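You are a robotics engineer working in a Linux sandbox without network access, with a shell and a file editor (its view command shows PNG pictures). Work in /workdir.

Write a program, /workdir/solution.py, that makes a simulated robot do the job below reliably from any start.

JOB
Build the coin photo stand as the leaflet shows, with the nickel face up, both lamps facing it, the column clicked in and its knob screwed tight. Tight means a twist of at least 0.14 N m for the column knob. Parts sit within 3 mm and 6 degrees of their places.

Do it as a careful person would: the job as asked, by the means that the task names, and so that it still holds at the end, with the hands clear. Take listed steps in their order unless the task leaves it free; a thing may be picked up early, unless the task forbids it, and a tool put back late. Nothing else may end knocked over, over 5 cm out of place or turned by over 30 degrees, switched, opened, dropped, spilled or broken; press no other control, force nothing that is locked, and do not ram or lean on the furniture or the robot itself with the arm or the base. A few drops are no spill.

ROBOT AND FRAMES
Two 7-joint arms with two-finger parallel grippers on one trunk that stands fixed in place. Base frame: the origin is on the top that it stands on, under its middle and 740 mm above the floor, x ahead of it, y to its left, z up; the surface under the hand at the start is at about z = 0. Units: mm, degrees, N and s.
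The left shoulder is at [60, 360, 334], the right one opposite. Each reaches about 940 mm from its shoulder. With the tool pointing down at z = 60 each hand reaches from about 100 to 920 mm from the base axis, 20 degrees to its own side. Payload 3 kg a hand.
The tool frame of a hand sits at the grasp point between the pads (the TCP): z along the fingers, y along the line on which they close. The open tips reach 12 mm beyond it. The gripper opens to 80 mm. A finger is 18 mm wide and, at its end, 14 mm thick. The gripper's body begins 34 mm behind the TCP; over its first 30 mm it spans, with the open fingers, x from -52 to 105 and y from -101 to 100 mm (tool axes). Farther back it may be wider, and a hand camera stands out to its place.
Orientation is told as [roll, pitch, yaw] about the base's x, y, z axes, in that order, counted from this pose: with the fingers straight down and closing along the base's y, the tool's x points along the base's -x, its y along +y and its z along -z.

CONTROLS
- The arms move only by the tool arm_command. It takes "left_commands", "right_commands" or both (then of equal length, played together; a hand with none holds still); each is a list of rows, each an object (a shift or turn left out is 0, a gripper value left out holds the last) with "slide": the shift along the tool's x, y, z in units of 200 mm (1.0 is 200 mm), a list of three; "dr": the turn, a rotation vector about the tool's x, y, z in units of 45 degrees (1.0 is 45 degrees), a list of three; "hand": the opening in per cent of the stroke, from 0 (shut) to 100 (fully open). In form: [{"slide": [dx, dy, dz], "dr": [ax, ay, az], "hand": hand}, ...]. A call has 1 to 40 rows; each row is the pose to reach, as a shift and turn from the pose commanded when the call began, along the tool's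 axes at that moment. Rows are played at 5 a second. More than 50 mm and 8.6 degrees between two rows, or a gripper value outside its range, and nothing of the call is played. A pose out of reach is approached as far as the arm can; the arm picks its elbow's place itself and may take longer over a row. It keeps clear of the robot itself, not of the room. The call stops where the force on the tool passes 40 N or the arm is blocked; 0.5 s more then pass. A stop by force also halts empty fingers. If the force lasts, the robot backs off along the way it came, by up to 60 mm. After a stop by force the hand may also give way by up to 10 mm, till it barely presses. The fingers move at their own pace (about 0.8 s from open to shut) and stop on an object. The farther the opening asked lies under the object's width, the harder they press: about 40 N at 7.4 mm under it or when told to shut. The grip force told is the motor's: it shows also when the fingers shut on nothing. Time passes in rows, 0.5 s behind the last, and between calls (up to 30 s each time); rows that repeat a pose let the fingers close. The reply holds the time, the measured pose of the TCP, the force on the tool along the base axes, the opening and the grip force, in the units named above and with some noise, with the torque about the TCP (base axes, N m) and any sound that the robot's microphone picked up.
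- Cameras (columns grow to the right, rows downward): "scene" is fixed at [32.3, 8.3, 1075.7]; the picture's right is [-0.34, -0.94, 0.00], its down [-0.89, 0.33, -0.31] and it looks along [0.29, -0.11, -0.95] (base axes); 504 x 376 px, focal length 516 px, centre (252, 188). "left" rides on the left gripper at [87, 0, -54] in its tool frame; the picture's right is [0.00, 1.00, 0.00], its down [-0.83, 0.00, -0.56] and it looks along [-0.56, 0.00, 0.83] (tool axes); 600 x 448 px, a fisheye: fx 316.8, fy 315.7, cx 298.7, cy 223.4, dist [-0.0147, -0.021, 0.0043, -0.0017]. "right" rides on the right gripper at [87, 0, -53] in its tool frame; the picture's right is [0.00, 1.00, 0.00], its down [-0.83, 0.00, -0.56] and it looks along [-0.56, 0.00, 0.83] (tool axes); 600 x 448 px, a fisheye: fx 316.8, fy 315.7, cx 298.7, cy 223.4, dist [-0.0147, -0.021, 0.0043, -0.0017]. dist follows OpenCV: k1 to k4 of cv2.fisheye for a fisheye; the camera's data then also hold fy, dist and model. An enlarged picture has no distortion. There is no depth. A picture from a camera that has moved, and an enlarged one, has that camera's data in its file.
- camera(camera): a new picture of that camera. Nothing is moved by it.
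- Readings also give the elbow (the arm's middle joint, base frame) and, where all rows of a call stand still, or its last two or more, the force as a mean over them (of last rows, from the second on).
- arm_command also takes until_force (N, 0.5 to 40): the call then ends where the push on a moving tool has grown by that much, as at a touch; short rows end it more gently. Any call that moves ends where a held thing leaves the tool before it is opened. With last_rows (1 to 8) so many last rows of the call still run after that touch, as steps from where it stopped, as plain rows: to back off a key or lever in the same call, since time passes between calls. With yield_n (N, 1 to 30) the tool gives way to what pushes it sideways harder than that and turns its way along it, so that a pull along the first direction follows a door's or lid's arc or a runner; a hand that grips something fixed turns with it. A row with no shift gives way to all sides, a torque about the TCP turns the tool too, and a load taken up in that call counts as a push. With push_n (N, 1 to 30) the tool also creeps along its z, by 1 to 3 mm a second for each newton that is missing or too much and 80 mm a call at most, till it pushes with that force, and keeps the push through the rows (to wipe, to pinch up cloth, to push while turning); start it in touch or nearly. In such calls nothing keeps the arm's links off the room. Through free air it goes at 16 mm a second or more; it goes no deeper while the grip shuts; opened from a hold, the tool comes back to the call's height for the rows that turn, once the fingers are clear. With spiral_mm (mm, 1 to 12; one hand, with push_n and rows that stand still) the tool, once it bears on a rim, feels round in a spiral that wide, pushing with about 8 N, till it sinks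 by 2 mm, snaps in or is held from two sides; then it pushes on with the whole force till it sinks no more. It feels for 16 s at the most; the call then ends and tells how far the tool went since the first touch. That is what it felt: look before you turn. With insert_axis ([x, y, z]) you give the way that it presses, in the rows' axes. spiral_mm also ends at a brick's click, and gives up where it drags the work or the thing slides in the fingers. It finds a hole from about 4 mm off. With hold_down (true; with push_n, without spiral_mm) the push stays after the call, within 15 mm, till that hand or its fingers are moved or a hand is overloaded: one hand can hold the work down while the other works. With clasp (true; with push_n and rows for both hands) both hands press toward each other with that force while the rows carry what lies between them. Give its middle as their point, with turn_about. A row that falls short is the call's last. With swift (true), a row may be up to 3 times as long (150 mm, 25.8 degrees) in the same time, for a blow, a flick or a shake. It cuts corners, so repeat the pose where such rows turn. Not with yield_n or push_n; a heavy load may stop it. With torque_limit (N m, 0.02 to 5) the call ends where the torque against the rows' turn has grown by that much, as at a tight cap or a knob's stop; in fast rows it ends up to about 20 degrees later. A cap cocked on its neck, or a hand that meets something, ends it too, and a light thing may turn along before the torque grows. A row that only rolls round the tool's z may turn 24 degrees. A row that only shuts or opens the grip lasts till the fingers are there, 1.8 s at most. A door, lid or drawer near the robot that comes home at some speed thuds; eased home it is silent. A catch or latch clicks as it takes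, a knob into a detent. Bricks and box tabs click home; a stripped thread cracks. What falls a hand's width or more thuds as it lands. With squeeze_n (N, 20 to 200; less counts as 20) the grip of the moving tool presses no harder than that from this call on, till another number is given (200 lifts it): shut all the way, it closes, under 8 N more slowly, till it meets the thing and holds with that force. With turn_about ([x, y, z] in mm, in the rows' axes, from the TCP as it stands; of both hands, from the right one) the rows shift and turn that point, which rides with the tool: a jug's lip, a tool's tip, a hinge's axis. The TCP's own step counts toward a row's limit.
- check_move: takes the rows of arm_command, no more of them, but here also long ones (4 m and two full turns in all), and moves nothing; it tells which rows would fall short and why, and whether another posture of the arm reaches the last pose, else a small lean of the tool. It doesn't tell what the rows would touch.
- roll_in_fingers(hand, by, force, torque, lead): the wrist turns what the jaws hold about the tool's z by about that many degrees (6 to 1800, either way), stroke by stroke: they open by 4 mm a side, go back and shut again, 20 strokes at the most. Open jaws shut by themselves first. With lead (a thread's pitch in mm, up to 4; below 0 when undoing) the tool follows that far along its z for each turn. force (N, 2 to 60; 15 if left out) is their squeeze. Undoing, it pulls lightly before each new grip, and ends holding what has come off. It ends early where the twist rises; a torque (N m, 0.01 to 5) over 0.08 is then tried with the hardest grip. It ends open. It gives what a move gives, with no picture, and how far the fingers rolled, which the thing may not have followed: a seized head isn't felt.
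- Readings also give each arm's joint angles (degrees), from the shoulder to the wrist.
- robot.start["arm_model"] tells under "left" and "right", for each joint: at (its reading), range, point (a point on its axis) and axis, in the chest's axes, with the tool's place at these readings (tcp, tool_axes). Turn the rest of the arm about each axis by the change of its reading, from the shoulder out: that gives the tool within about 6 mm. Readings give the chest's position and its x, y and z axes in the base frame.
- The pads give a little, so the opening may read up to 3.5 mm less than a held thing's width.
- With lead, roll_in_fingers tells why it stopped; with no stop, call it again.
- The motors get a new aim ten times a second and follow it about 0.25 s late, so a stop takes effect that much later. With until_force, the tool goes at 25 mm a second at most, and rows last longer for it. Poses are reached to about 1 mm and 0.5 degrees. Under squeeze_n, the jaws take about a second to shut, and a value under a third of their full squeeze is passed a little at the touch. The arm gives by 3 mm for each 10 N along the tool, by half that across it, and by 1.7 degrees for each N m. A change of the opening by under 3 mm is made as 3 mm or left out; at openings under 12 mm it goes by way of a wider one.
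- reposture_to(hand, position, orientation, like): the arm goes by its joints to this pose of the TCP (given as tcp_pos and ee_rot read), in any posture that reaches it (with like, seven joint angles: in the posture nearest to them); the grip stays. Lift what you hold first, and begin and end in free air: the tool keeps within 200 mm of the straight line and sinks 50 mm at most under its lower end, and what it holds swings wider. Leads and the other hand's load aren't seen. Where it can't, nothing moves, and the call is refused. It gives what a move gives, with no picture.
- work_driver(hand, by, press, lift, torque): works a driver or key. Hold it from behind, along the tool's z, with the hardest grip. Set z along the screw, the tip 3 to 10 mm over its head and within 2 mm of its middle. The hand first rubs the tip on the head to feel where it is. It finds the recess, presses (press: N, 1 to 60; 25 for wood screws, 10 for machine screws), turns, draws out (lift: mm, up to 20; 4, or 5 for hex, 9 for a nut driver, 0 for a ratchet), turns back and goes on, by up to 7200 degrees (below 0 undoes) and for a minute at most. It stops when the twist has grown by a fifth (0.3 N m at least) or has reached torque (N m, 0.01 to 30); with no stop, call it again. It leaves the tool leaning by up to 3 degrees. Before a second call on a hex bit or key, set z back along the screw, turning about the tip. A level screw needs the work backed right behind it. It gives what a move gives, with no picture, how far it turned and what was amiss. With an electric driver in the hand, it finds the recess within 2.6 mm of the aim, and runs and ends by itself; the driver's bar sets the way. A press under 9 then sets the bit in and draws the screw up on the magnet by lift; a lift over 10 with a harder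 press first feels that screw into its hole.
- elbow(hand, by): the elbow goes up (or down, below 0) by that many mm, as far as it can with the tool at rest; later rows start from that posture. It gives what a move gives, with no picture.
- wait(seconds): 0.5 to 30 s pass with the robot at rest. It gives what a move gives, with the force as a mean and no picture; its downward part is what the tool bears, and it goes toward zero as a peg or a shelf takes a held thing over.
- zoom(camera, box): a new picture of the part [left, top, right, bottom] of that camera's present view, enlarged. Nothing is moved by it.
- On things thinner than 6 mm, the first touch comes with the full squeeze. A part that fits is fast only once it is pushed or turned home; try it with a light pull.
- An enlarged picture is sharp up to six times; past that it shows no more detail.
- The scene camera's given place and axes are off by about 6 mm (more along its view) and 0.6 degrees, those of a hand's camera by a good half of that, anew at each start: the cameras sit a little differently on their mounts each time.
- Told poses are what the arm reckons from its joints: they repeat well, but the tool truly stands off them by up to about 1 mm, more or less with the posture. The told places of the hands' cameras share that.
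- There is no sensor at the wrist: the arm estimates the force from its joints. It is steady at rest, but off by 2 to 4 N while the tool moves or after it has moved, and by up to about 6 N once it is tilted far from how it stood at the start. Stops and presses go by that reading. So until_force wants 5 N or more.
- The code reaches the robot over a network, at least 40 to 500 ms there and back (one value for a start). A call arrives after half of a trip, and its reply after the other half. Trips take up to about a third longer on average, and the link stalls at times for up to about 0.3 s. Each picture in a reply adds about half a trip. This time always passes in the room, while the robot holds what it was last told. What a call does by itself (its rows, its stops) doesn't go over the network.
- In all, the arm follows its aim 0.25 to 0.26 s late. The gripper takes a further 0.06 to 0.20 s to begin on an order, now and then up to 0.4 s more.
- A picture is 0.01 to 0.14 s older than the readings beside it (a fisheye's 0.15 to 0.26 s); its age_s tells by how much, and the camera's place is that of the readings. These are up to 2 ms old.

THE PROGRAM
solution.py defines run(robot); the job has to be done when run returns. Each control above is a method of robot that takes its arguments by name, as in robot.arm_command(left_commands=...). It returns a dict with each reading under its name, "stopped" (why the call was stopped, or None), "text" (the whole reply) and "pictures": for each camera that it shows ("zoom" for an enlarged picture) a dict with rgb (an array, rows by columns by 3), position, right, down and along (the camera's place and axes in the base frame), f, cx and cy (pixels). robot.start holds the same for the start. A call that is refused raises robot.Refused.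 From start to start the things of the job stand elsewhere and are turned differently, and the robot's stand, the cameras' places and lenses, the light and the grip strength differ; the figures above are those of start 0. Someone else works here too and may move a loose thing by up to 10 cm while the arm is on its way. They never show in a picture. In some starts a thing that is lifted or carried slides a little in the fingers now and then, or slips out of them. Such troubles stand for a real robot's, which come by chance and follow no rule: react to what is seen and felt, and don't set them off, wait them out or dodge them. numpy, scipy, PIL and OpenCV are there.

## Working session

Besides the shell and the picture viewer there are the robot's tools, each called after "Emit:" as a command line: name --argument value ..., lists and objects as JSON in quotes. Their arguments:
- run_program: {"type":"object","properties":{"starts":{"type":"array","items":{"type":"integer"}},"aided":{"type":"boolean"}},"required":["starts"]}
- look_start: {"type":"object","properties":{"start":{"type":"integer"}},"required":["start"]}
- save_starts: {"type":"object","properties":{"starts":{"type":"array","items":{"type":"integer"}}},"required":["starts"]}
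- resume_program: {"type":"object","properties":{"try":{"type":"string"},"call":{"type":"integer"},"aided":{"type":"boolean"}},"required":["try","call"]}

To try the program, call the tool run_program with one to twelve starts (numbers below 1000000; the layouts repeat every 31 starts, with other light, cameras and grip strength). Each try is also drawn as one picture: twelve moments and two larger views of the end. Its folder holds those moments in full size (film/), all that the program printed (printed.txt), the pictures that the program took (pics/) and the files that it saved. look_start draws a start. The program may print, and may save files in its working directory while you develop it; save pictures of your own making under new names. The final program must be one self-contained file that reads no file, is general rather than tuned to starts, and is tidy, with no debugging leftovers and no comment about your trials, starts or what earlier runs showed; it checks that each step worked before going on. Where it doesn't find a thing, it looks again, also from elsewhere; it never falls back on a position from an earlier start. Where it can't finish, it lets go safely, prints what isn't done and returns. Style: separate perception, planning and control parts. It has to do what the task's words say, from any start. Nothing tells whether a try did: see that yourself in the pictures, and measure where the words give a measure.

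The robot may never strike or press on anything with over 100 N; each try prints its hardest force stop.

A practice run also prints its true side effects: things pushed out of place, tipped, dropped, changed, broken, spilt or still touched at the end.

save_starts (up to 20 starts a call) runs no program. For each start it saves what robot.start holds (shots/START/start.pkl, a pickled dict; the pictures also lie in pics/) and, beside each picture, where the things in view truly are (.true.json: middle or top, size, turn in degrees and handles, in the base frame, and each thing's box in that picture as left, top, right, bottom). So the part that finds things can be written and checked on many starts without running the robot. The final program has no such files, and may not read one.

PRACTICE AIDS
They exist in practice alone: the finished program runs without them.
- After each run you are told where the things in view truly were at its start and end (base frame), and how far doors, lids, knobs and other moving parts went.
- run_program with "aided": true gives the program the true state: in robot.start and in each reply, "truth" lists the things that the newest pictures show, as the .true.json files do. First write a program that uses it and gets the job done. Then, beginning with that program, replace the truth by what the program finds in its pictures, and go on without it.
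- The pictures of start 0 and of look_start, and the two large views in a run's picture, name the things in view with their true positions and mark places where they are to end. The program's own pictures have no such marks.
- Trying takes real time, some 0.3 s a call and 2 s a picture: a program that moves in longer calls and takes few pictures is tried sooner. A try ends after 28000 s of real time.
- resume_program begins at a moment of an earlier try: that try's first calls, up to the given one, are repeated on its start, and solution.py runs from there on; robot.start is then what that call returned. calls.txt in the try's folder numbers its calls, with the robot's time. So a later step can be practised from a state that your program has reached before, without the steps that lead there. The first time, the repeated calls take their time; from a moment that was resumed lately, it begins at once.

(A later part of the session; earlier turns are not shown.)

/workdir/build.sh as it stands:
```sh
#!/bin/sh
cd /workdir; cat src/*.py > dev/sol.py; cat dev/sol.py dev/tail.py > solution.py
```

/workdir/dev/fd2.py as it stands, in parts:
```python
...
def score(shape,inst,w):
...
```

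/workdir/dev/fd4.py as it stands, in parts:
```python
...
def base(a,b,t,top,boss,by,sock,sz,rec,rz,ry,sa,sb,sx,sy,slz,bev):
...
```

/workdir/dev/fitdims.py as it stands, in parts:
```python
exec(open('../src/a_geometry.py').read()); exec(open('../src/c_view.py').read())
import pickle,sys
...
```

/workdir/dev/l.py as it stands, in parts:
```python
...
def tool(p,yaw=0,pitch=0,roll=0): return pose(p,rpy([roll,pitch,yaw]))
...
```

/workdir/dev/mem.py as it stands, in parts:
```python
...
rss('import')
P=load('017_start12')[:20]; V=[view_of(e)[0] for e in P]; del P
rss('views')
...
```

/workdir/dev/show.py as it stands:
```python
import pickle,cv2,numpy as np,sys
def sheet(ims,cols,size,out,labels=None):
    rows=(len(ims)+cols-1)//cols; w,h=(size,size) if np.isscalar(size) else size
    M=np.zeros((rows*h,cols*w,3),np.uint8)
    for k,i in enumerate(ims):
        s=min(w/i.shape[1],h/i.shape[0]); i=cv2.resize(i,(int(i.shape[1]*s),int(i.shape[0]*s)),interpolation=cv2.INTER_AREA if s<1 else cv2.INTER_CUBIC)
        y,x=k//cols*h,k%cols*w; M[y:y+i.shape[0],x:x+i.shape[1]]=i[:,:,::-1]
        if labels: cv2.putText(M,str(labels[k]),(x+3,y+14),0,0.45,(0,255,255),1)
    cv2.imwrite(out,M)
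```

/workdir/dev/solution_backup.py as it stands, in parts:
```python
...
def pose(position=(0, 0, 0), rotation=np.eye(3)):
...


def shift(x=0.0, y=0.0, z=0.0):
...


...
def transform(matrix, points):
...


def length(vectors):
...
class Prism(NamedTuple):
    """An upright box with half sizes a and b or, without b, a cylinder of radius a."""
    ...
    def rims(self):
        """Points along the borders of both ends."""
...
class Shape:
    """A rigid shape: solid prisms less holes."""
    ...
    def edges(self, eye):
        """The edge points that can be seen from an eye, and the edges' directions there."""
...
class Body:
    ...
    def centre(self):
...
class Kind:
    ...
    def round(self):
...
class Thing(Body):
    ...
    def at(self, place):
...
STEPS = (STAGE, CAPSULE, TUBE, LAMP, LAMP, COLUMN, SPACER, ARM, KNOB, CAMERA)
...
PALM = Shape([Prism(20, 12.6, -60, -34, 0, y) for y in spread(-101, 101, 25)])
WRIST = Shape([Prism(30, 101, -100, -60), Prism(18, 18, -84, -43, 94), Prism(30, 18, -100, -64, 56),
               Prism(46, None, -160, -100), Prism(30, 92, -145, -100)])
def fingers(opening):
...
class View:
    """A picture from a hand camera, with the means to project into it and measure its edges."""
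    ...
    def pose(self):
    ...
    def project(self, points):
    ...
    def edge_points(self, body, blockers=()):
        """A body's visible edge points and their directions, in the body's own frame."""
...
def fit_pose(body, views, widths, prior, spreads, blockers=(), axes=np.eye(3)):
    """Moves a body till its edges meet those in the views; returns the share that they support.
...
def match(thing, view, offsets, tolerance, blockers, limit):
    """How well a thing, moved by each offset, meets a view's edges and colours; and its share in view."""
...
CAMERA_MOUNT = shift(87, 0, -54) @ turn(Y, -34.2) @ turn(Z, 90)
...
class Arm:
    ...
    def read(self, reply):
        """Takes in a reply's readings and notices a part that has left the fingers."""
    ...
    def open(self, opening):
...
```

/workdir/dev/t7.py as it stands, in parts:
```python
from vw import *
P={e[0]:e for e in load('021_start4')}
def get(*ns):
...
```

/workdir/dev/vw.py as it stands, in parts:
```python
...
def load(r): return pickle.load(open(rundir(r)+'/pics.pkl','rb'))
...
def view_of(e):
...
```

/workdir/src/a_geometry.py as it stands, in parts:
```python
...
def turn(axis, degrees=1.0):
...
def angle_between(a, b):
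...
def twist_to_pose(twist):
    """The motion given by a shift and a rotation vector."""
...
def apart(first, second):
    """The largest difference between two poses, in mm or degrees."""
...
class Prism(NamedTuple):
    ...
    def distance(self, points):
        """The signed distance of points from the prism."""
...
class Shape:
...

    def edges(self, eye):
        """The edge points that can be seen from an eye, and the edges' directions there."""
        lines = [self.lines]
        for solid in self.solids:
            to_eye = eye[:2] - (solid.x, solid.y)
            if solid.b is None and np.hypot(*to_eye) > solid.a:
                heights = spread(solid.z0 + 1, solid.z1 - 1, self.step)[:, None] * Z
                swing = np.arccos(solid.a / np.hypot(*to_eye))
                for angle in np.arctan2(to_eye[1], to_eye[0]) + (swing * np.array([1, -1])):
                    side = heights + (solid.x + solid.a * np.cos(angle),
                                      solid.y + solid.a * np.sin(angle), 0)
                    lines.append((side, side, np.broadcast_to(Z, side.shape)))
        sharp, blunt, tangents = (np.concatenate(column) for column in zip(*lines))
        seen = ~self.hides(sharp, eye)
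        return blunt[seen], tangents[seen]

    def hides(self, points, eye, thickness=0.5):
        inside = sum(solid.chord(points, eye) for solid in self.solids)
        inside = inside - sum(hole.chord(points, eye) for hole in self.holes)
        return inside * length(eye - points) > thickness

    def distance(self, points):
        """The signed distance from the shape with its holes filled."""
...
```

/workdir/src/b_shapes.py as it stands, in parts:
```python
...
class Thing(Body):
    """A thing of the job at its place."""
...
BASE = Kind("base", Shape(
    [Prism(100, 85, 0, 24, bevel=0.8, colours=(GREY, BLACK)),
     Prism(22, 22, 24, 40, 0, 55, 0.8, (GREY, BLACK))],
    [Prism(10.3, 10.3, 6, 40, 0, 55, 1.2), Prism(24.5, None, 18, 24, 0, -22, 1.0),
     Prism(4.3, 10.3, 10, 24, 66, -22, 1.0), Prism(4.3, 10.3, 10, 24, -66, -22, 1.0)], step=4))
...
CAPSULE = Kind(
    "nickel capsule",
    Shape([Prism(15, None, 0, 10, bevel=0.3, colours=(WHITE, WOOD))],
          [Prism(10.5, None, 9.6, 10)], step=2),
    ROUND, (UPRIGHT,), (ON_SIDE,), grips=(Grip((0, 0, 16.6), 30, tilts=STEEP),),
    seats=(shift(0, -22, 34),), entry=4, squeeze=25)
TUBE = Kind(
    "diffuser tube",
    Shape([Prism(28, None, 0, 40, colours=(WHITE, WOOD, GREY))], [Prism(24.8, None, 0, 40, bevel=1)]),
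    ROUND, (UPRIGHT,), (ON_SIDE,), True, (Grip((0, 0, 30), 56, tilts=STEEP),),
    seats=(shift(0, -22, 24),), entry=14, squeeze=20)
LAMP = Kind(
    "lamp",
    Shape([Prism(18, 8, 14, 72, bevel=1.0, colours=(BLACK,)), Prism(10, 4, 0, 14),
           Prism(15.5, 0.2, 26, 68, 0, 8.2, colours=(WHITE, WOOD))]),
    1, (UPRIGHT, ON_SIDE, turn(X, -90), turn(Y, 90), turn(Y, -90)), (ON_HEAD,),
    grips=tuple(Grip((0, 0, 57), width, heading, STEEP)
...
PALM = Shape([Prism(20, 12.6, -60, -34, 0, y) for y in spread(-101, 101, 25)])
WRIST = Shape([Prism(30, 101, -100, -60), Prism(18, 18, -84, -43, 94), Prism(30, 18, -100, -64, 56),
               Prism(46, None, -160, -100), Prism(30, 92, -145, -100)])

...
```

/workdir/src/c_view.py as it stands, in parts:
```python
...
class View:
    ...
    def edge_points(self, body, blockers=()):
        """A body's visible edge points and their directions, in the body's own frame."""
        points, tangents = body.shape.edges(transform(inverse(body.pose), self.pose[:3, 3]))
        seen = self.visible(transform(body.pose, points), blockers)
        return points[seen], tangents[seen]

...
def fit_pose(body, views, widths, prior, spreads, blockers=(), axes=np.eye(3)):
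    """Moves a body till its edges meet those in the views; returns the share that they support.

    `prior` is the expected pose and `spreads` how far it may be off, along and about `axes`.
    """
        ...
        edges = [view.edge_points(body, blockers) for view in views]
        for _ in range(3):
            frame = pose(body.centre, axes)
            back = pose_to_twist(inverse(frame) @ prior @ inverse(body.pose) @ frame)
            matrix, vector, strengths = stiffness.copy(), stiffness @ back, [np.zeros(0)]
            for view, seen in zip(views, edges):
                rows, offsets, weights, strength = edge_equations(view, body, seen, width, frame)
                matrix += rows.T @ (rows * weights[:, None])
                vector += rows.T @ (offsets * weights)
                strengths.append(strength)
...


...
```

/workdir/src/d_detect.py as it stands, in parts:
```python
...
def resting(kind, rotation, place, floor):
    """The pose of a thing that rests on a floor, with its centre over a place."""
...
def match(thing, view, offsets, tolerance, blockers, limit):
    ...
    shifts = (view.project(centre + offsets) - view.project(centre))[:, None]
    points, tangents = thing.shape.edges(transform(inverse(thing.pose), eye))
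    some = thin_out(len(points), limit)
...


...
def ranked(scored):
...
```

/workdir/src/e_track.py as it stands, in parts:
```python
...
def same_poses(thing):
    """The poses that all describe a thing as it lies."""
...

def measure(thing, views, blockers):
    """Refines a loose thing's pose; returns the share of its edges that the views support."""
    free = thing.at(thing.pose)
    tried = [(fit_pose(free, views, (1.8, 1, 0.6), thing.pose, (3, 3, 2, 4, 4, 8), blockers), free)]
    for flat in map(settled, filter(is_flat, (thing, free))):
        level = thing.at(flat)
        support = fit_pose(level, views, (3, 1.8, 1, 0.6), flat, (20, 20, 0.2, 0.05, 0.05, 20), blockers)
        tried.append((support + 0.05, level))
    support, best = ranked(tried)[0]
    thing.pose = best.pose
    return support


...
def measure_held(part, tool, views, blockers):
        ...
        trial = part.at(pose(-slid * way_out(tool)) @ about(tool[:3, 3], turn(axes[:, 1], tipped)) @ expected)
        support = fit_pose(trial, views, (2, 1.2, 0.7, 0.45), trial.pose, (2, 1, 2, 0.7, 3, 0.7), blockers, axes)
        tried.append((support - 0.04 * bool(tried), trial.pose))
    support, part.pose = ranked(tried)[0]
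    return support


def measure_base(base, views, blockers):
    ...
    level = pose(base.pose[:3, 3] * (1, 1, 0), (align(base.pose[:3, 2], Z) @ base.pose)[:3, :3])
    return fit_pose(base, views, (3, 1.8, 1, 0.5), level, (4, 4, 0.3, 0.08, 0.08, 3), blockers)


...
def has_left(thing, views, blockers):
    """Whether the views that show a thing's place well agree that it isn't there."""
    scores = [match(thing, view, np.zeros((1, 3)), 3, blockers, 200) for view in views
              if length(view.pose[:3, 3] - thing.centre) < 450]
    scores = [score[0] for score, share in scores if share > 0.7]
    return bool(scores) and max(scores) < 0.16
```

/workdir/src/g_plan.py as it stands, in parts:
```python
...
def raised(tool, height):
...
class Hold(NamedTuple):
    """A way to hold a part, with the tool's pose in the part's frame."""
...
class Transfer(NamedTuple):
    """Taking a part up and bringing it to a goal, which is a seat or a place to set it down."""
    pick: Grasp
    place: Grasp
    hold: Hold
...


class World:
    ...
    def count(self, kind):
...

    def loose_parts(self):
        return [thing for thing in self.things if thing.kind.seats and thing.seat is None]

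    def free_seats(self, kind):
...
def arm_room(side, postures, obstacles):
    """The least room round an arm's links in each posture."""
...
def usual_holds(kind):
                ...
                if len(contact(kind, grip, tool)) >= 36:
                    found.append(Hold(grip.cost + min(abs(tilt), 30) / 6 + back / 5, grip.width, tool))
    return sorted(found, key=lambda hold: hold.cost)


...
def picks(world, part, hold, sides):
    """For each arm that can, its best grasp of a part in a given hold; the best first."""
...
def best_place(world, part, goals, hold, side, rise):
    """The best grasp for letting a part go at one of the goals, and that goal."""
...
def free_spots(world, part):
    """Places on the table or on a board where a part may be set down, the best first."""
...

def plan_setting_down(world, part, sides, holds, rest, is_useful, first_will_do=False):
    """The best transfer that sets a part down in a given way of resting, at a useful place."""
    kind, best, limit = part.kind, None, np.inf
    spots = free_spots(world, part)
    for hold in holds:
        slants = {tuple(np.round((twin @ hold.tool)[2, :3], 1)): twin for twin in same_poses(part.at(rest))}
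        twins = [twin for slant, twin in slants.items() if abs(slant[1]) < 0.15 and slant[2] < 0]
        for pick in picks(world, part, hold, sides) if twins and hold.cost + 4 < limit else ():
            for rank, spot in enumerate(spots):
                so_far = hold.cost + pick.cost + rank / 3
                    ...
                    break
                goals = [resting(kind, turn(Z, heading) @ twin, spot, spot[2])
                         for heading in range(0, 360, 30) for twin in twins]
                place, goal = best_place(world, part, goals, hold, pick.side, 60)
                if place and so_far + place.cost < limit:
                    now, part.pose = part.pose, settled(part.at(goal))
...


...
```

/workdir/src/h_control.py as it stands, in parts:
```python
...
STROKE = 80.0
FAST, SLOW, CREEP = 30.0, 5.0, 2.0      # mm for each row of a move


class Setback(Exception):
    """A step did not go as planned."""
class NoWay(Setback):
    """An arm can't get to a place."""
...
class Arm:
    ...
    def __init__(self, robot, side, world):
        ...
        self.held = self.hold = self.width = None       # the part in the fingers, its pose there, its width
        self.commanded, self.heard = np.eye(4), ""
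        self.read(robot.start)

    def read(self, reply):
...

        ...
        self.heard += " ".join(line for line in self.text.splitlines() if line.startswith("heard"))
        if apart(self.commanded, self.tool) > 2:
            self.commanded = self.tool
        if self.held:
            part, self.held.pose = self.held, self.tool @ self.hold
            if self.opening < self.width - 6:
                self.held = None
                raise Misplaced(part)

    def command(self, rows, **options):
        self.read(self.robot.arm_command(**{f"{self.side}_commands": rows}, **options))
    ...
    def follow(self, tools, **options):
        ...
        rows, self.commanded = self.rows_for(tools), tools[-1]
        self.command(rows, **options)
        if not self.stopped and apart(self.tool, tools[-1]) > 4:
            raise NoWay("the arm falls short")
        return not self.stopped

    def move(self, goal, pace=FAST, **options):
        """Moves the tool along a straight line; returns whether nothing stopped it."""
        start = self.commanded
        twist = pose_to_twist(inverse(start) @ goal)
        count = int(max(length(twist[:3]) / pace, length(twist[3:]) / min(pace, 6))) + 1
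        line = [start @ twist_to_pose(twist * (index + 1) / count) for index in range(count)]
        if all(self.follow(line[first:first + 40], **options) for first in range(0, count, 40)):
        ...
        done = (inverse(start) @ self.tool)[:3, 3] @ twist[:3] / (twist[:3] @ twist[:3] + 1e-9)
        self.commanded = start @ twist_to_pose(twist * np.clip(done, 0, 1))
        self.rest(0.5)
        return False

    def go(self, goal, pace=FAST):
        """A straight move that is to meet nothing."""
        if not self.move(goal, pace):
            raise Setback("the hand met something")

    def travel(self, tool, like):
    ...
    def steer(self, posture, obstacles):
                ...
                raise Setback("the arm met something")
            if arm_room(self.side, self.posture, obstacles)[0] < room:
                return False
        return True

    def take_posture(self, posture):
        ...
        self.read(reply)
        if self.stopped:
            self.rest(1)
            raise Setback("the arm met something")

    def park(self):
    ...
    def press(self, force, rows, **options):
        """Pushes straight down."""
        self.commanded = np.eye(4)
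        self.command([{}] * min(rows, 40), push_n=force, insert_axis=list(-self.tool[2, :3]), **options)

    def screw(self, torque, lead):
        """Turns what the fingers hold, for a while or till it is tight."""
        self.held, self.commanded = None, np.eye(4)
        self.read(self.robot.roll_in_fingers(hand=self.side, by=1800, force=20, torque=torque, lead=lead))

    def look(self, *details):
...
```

```bash
cd /workdir && ./build.sh && cd dev && cat > t8.py <<'E'
from common import *
D=pickle.load(open('../runs/022_start0/hand.pkl','rb')); ims=[]
for roll,T,q,p in D:
    v=View(p,np.eye(4)); im=v.rgb.copy(); print(roll,im.shape)
    for sh,col in ((fingers(80),(0,255,255)),(PALM,(255,0,0)),(WRIST,(0,255,0))):
        for s in sh.solids:
            px=v.project(transform(T,s.rims())); cv2.polylines(im,[cv2.convexHull(px.astype(np.int32))],True,col,1)
    cv2.putText(im,str(roll),(5,20),0,.7,(255,255,0),2); ims.append(im)
sheet(ims,3,(620,620),'m.png')
E
python t8.py
```

```text
0 (376, 504, 3)
45 (376, 504, 3)
90 (376, 504, 3)
135 (376, 504, 3)
180 (376, 504, 3)
-90 (376, 504, 3)
```

View /workdir/dev/m.png

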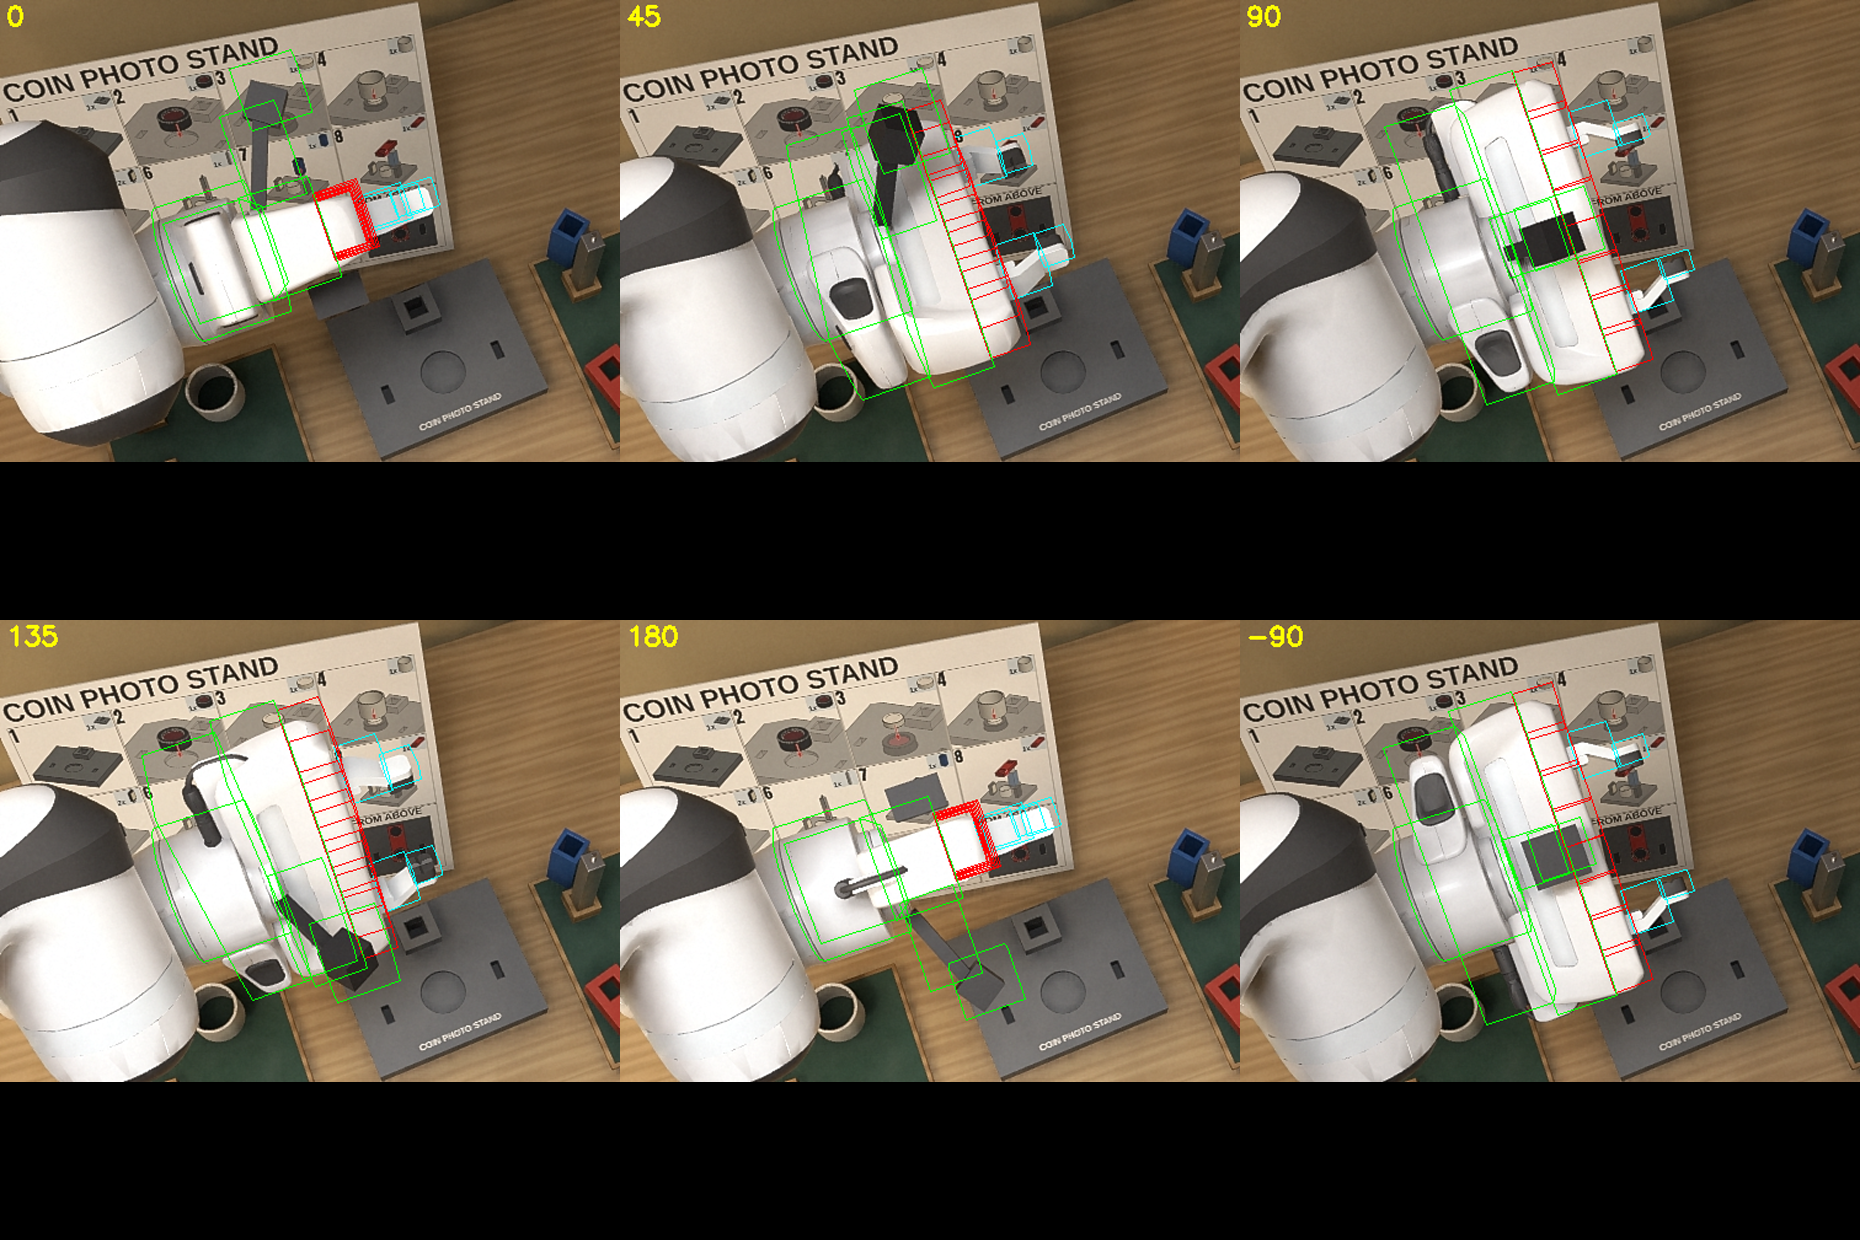

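```bash
cd /workdir && export OMP_NUM_THREADS=1 && python - <<'E'
import re
p='src/b_shapes.py'; s=open(p).read()
s=s.replace("""WRIST = Shape([Prism(30, 101, -100, -60), Prism(18, 18, -84, -43, 94), Prism(30, 18, -100, -64, 56),
               Prism(46, None, -160, -100), Prism(30, 92, -145, -100)])""","""WRIST = Shape([Prism(30, 101, -100, -60), Prism(18, 18, -84, -43, 94), Prism(30, 18, -130, -64, 56),
               Prism(14, 20, -88, -45, -38), Prism(46, None, -160, -100), Prism(30, 92, -145, -100)])""")
open(p,'w').write(s)
E
./build.sh; cd dev; sed -i 's/im=v.rgb.copy(); print(roll,im.shape)/im=v.rgb.copy()/' t8.py; python t8.py
cat > t9.py <<'E'
from vw import *
import collections
R=collections.defaultdict(list)
for r in ('021_start11','021_start9','021_start5','021_start6','021_start14','017_start7','017_start10','017_start12'):
    try: P=load(r)
    except Exception as e: print(r,e); continue
    for e in P[30::2]:
        if e[2]!='camera': continue
        seated=[s for _,_,s in e[5]]
        if not any(seated): continue
        v,th=view_of(e); base=[t for t in th if t.kind is BASE]
        if not base: continue
        for kind in (CAPSULE,TUBE,LAMP):
            for seat in kind.seats:
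                goal=base[0].pose@seat; g=Thing(kind,goal)
                near=[(t,s) for t,s in zip(th,seated) if t.kind is kind and length((t.centre-g.centre)[:2])<30]
                if near and not near[0][1]: continue
                present=bool(near)
                if r=='021_start11' and kind is LAMP and e[0]>=329 and g.centre[0]>340: present=False
                B=[t.bulk for t in th if not(near and t is near[0][0])]
                d=length(v.pose[:3,3]-g.centre)
                allp=len(kind.shape.edges(transform(inverse(goal),v.pose[:3,3]))[0]); n=len(v.edge_points(g,B)[0])
                if d>350 or n<0.5*allp: continue
                sc,sh=match(g,v,np.zeros((1,3)),3,B,200)
                sup=fit_pose(g,[v],(2,1.2,.7),goal,(.7,.7,.7,.5,.5,1),B)
                R[kind.name,present].append((sup,sc[0],sh,d,n,r,e[0]))
for k,v in sorted(R.items()):
    a=np.array([x[:2] for x in v]); print(k,len(v),'sup',np.percentile(a[:,0],[0,5,50,95,100]),'match',np.percentile(a[:,1],[0,5,50,95,100]))
pickle.dump(dict(R),open('t9.pkl','wb'))
E
timeout 560 python t9.py
```

```text
('diffuser tube', False) 13 sup [0.14 0.17 0.22 0.33 0.33] match [0.08 0.09 0.13 0.2  0.26]
('diffuser tube', True) 77 sup [0.34 0.62 0.81 0.87 0.9 ] match [0.27 0.32 0.57 1.03 1.07]
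('lamp', False) 67 sup [0.04 0.06 0.14 0.21 0.23] match [0.03 0.04 0.09 0.11 0.12]
('lamp', True) 139 sup [0.28 0.6  0.71 0.78 0.82] match [0.03 0.13 0.42 0.73 0.89]
('nickel capsule', True) 72 sup [0.24 0.48 0.75 0.84 0.87] match [0.14 0.16 0.29 0.69 0.78]
```

View /workdir/dev/m.png

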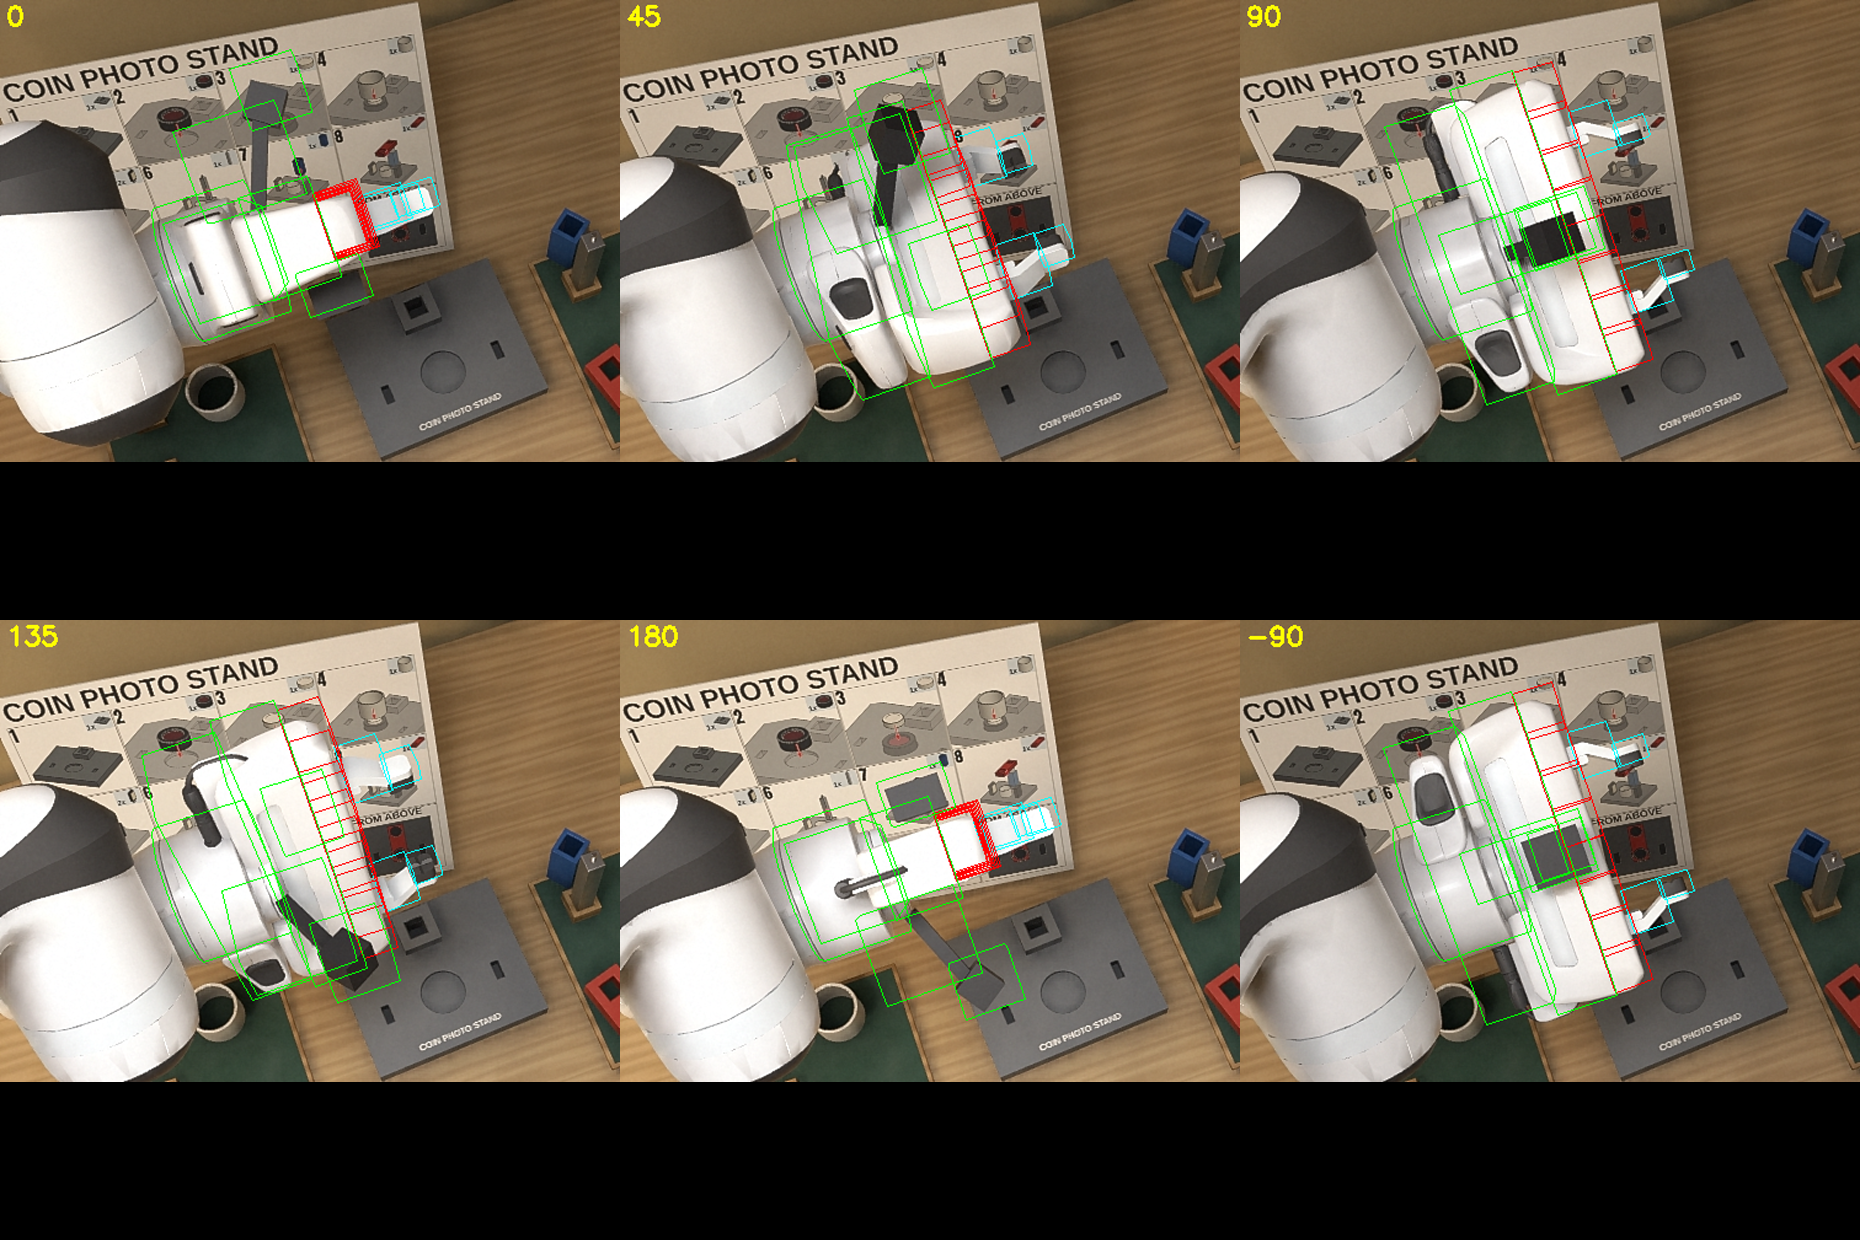

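```bash
cd /workdir/dev && export OMP_NUM_THREADS=1 && cat > t10.py <<'E'
from vw import *
import collections
R=collections.defaultdict(list); rng=np.random.default_rng(0)
for r in ('021_start11','021_start9','021_start5','021_start6','021_start14','021_start4'):
    P=load(r)
    for e in [e for e in P if e[2]=='camera'][14::2]:
        v,th=view_of(e); seated=[s for _,_,s in e[5]]
        for t,s in zip(th,seated):
            if not t.kind.seats or s: continue
            if length(t.centre-v.tool[:3,3])<80: continue
            B=[o.bulk for o in th if o is not t]
            for present in (True,False):
                a=rng.uniform(0,6.3); g=t.at(t.pose if present else shift(50*np.cos(a),50*np.sin(a))@t.pose)
                d=length(v.pose[:3,3]-g.centre)
                allp=len(g.shape.edges(transform(inverse(g.pose),v.pose[:3,3]))[0]); n=len(v.edge_points(g,B)[0])
                if d>400 or n<0.6*allp: continue
                sc,sh=match(g,v,np.zeros((1,3)),3,B,200)
                sup=fit_pose(g,[v],(3,1.8,1),g.pose,(2,2,1,1,1,2),B)
                R[t.kind.name,present].append((sup,sc[0],sh,d,n,r,e[0]))
for k,v in sorted(R.items()):
    a=np.array([x[:2] for x in v]); print(k,len(v),'sup',np.percentile(a[:,0],[0,5,50,95,100]),'match',np.percentile(a[:,1],[0,5,50,95,100]))
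E
timeout 560 python t10.py
```

```text
('camera arm', False) 43 sup [0.07 0.1  0.18 0.36 0.47] match [0.03 0.04 0.1  0.25 0.47]
('camera arm', True) 42 sup [0.72 0.75 0.82 0.87 0.89] match [0.91 0.95 1.06 1.1  1.1 ]
('coin stage', False) 6 sup [0.05 0.06 0.15 0.25 0.26] match [0.02 0.02 0.04 0.07 0.07]
('coin stage', True) 6 sup [0.73 0.74 0.75 0.8  0.8 ] match [0.7  0.72 0.8  0.83 0.83]
('column', False) 21 sup [0.08 0.09 0.22 0.41 0.54] match [0.1  0.14 0.27 0.47 0.53]
('column', True) 22 sup [0.6  0.63 0.7  0.79 0.8 ] match [0.75 0.78 0.84 0.93 0.93]
('diffuser tube', False) 15 sup [0.12 0.13 0.2  0.37 0.48] match [0.03 0.04 0.12 0.32 0.47]
('diffuser tube', True) 15 sup [0.53 0.56 0.78 0.91 0.91] match [0.34 0.34 0.53 0.72 0.78]
('knob', False) 12 sup [0.01 0.03 0.09 0.18 0.18] match [0.   0.01 0.03 0.13 0.14]
('knob', True) 9 sup [0.38 0.39 0.58 0.62 0.63] match [0.61 0.62 0.67 0.86 0.87]
('lamp', False) 29 sup [0.04 0.06 0.13 0.28 0.41] match [0.01 0.02 0.05 0.13 0.13]
('lamp', True) 30 sup [0.58 0.71 0.79 0.86 0.86] match [0.37 0.38 0.69 0.89 0.92]
('macro camera', False) 12 sup [0.06 0.07 0.13 0.22 0.24] match [0.02 0.02 0.04 0.14 0.18]
('macro camera', True) 14 sup [0.67 0.68 0.69 0.8  0.8 ] match [0.59 0.62 0.74 0.83 0.84]
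('nickel capsule', False) 10 sup [0.03 0.05 0.1  0.24 0.24] match [0.07 0.08 0.15 0.26 0.32]
('nickel capsule', True) 9 sup [0.66 0.67 0.77 0.86 0.87] match [0.57 0.58 0.78 0.93 0.98]
('spacer', False) 18 sup [0.03 0.08 0.16 0.27 0.35] match [0.02 0.03 0.06 0.13 0.17]
('spacer', True) 20 sup [0.67 0.68 0.75 0.78 0.83] match [0.76 0.81 1.01 1.08 1.08]
```

```bash
cd /workdir && cp -r src dev/src_bak_022 && python - <<'E'
def sub(path, pairs):
    s = open(path).read()
    for a, b in pairs:
        assert s.count(a) == 1, (path, s.count(a), a)
        s = s.replace(a, b)
    open(path, 'w').write(s)

sub('src/e_track.py', [
('''def measure(thing, views, blockers):
    """Refines a loose thing's pose; returns the share of its edges that the views support."""
    free = thing.at(thing.pose)
    tried = [(fit_pose(free, views, (1.8, 1, 0.6), thing.pose, (3, 3, 2, 4, 4, 8), blockers), free)]
''', '''def sunk(thing, blockers):
    """How deep a thing's model reaches into the table or into the body of another thing."""
    corners = transform(thing.pose, thing.shape.vertices)
    gaps = [body.shape.solids[0].distance(transform(inverse(body.pose), corners)) for body in blockers]
    return -np.min([corners[:, 2], *gaps])


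def measure(thing, views, blockers):
    """Refines a loose thing's pose; returns the share of its edges that the views support."""
    free = thing.at(thing.pose)
    tried = [(fit_pose(free, views, (1.8, 1, 0.6), thing.pose, (3, 3, 2, 4, 4, 8), blockers), free)]
'''),
('''        tried.append((support + 0.05, level))
    support, best = ranked(tried)[0]
''', '''        tried.append((support + 0.05, level))
    support, best = max(tried, key=lambda entry: entry[0] - 0.04 * max(1, sunk(entry[1], blockers)))
'''),
('''        support = fit_pose(trial, views, (2, 1.2, 0.7, 0.45), trial.pose, (2, 1, 2, 0.7, 3, 0.7), blockers, axes)
        tried.append((support - 0.04 * bool(tried), trial.pose))
    support, part.pose = ranked(tried)[0]
    return support
''', '''        support = fit_pose(trial, views, (2, 1.2, 0.7, 0.45), trial.pose, (2, 1, 2, 0.7, 3, 0.7), blockers, axes)
        edges = sum(len(view.edge_points(trial, blockers)[0]) for view in views)
        tried.append((np.sqrt(edges) * (support - 0.35 - 0.04 * bool(tried)), support, trial.pose))
    _, support, part.pose = ranked(tried)[0]
    return support
'''),
('''    return fit_pose(base, views, (3, 1.8, 1, 0.5), level, (4, 4, 0.3, 0.08, 0.08, 3), blockers)
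''', '''    for widths in ((3, 1.8, 1, 0.5), (12, 8, 5, 3, 1.8, 1, 0.5)):
        support = fit_pose(base, views, widths, level, np.array((4, 4, 0.1, 0.03, 0.03, 2)) * widths[0] / 2, blockers)
        if support > 0.55:
            break
    return support
'''.replace("np.array((4, 4, 0.1, 0.03, 0.03, 2)) * widths[0] / 2", "(widths[0], widths[0], 0.3, 0.08, 0.08, 3)")),
('''    scores = [match(thing, view, np.zeros((1, 3)), 3, blockers, 200) for view in views
              if length(view.pose[:3, 3] - thing.centre) < 450]
    scores = [score[0] for score, share in scores if share > 0.7]
    return bool(scores) and max(scores) < 0.16
''', '''    views = [view for view in views if length(view.pose[:3, 3] - thing.centre) < 420
             and len(view.edge_points(thing, blockers)[0]) > 0.6 * len(thing.edges(view.pose[:3, 3])[0])]
    return bool(views) and all(
        fit_pose(thing.at(thing.pose), [view], (3, 1.8, 1), thing.pose, (2, 2, 1, 1, 1, 2), blockers) < 0.3
        for view in views)
'''),
])
sub('src/a_geometry.py', [
('''    def hides(self, points, eye, thickness=0.5):
        back = inverse(self.pose)
''', '''    def edges(self, eye):
        """The edge points that can be seen from an eye and their directions, in the body's own frame."""
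        return self.shape.edges(transform(inverse(self.pose), eye))

    def hides(self, points, eye, thickness=0.5):
        back = inverse(self.pose)
''')])
sub('src/c_view.py', [("body.shape.edges(transform(inverse(body.pose), self.pose[:3, 3]))", "body.edges(self.pose[:3, 3])")])
sub('src/d_detect.py', [("thing.shape.edges(transform(inverse(thing.pose), eye))", "thing.edges(eye)")])

sub('src/g_plan.py', [
('''    def loose_parts(self):
        return [thing for thing in self.things if thing.kind.seats and thing.seat is None]
''', '''    def parts(self):
        return [thing for thing in self.things if thing.kind.seats]

    def loose_parts(self):
        return [part for part in self.parts() if part.seat is None]

    def undone(self):
        """The steps whose parts are not in their seats."""
        seated = [part.kind for part in self.parts() if part.seat is not None]
        return tuple(kind for index, kind in enumerate(STEPS) if STEPS[:index + 1].count(kind) > seated.count(kind))
'''),
('''    pick: Grasp
    place''', '''    pick: Grasp | None
    place'''),
('''                    found.append(Hold(grip.cost + min(abs(tilt), 30) / 6 + back / 5, grip.width, tool))
''', '''                    seen_end_on = angle_between(tool[:3, :3] @ CAMERA_MOUNT[:3, 3], Z) < 10
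                    cost = grip.cost + min(abs(tilt), 30) / 6 + back / 5 + 3 * seen_end_on
                    found.append(Hold(cost, grip.width, tool))
'''),
('''def plan_setting_down(world, part, sides, holds, rest, is_useful, first_will_do=False):
    """The best transfer that sets a part down in a given way of resting, at a useful place."""
    kind, best, limit = part.kind, None, np.inf
    spots = free_spots(world, part)
    for hold in holds:
        slants = {tuple(np.round((twin @ hold.tool)[2, :3], 1)): twin for twin in same_poses(part.at(rest))}
        twins = [twin for slant, twin in slants.items() if abs(slant[1]) < 0.15 and slant[2] < 0]
        for pick in picks(world, part, hold, sides) if twins and hold.cost + 4 < limit else ():
''', '''def level_rests(part, hold, rest):
    """The poses of a way of resting at which the fingers of a hold close level and point downward."""
    slants = {tuple(np.round((twin @ hold.tool)[2, :3], 1)): twin for twin in same_poses(part.at(rest))}
    return [twin for slant, twin in slants.items() if abs(slant[1]) < 0.15 and slant[2] < 0]


def place_at_spot(world, part, hold, side, rests, spot):
    """The best grasp for setting a part down at a spot, in any heading, and the part's pose there."""
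    goals = [resting(part.kind, turn(Z, heading) @ rest, spot, spot[2])
             for heading in range(0, 360, 30) for rest in rests]
    return best_place(world, part, goals, hold, side, 60)


def plan_putting_away(world, part, side, hold):
    """A transfer that sets down a part which is in the hand already; upright if that can be."""
    for rest, spot in itertools.product(part.kind.rests + part.kind.rare_rests, free_spots(world, part)):
        place, goal = place_at_spot(world, part, hold, side, level_rests(part, hold, rest), spot)
        if place and place.cost < np.inf:
            return Transfer(None, place, hold, goal, None, place.cost)
    return None


def plan_setting_down(world, part, sides, holds, rest, is_useful, first_will_do=False):
    """The best transfer that sets a part down in a given way of resting, at a useful place."""
    best, limit, spots = None, np.inf, free_spots(world, part)
    for hold in holds:
        rests = level_rests(part, hold, rest)
        for pick in picks(world, part, hold, sides) if rests and hold.cost + 4 < limit else ():
'''),
('''                goals = [resting(kind, turn(Z, heading) @ twin, spot, spot[2])
                         for heading in range(0, 360, 30) for twin in twins]
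                place, goal = best_place(world, part, goals, hold, pick.side, 60)
''', '''                place, goal = place_at_spot(world, part, hold, pick.side, rests, spot)
'''),
])

sub('src/h_control.py', [
('''FAST, SLOW, CREEP = 30.0, 5.0, 2.0      # mm for each row of a move
''', '''FAST, SLOW, CREEP = 30.0, 5.0, 2.0      # mm for each row of a move
GIVE = 0.35                             # mm by which an arm yields to each newton
'''),
('''        self.commanded, self.heard = np.eye(4), ""
        self.read(robot.start)
''', '''        self.heard = ""
        self.read(robot.start)
        self.commanded = self.tool
'''),
('''        if apart(self.commanded, self.tool) > 2:
            self.commanded = self.tool
        if self.held:
''', '''        if self.held:
'''),
('''        self.command(rows, **options)
        if not self.stopped and apart(self.tool, tools[-1]) > 4:
            raise NoWay("the arm falls short")
        return not self.stopped

    def move(self, goal, pace=FAST, **options):
        """Moves the tool along a straight line; returns whether nothing stopped it."""
        start = self.commanded
''', '''        try:
            self.command(rows, **options)
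        finally:
            if self.stopped:
                self.commanded = self.tool
        return not self.stopped

    def move(self, goal, pace=FAST, **options):
        """Moves the tool along a straight line; returns whether nothing stopped it."""
        start = self.commanded if apart(self.commanded, self.tool) < 2 else self.tool
'''),
('''        self.commanded = start @ twist_to_pose(twist * np.clip(done, 0, 1))
        self.rest(0.5)
        return False
''', '''        on_line = start @ twist_to_pose(twist * np.clip(done, 0, 1))
        self.rest(0.5)
        self.commanded = on_line if apart(on_line, self.tool) < 2 else self.tool
        return False
'''),
('''        if not self.move(goal, pace):
            raise Setback("the hand met something")
''', '''        for _ in range(3):
            if not self.move(goal, pace):
                raise Setback("the hand met something")
            if apart(self.tool, goal) < 2.5:
                return
            self.commanded = self.tool
        raise NoWay("the arm falls short")
'''),
('''            if arm_room(self.side, self.posture, obstacles)[0] < room:
                return False
''', '''            if apart(self.tool, self.commanded) > 4:
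                self.commanded = self.tool
                return False
            if arm_room(self.side, self.posture, obstacles)[0] < room:
                return False
'''),
('''        if self.stopped:
            self.rest(1)
            raise Setback("the arm met something")
''', '''        if apart(self.tool, tool) > 2:
            self.commanded = self.tool
        if self.stopped:
            self.rest(1)
            self.commanded = self.tool
            raise Setback("the arm met something")
'''),
('''        self.commanded = np.eye(4)
        self.command([{}] * min(rows, 40), push_n=force, insert_axis=list(-self.tool[2, :3]), **options)
''', '''        self.command([{}] * min(rows, 40), push_n=force, insert_axis=list(-self.tool[2, :3]), **options)
        self.commanded = raised(self.tool, -GIVE * force)
'''),
('''        self.held, self.commanded = None, np.eye(4)
        self.read(self.robot.roll_in_fingers(hand=self.side, by=1800, force=20, torque=torque, lead=lead))
''', '''        self.held = None
        self.read(self.robot.roll_in_fingers(hand=self.side, by=1800, force=20, torque=torque, lead=lead))
        self.commanded = self.tool
'''),
])
E
grep -n "commanded" src/*.py
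```

```text
src/h_control.py:37:        self.commanded = self.tool
src/h_control.py:62:        steps = [pose_to_twist(inverse(self.commanded) @ tool) for tool in tools]
src/h_control.py:67:        rows, self.commanded = self.rows_for(tools), tools[-1]
src/h_control.py:72:                self.commanded = self.tool
src/h_control.py:77:        start = self.commanded if apart(self.commanded, self.tool) < 2 else self.tool
src/h_control.py:86:        self.commanded = on_line if apart(on_line, self.tool) < 2 else self.tool
src/h_control.py:96:            self.commanded = self.tool
src/h_control.py:129:            if apart(self.tool, self.commanded) > 4:
src/h_control.py:130:                self.commanded = self.tool
src/h_control.py:141:        self.commanded = tool
src/h_control.py:144:            self.commanded = self.tool
src/h_control.py:147:            self.commanded = self.tool
src/h_control.py:168:        self.commanded = raised(self.tool, -GIVE * force)
src/h_control.py:174:        self.commanded = self.tool
src/i_task.py:275:        arm.go(raised(arm.commanded, rise), SLOW)
src/i_task.py:276:        arm.go(raised(arm.commanded, 30))
src/i_task.py:385:        arm.go(pose(30 * way_out(arm.tool)) @ arm.commanded)
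```

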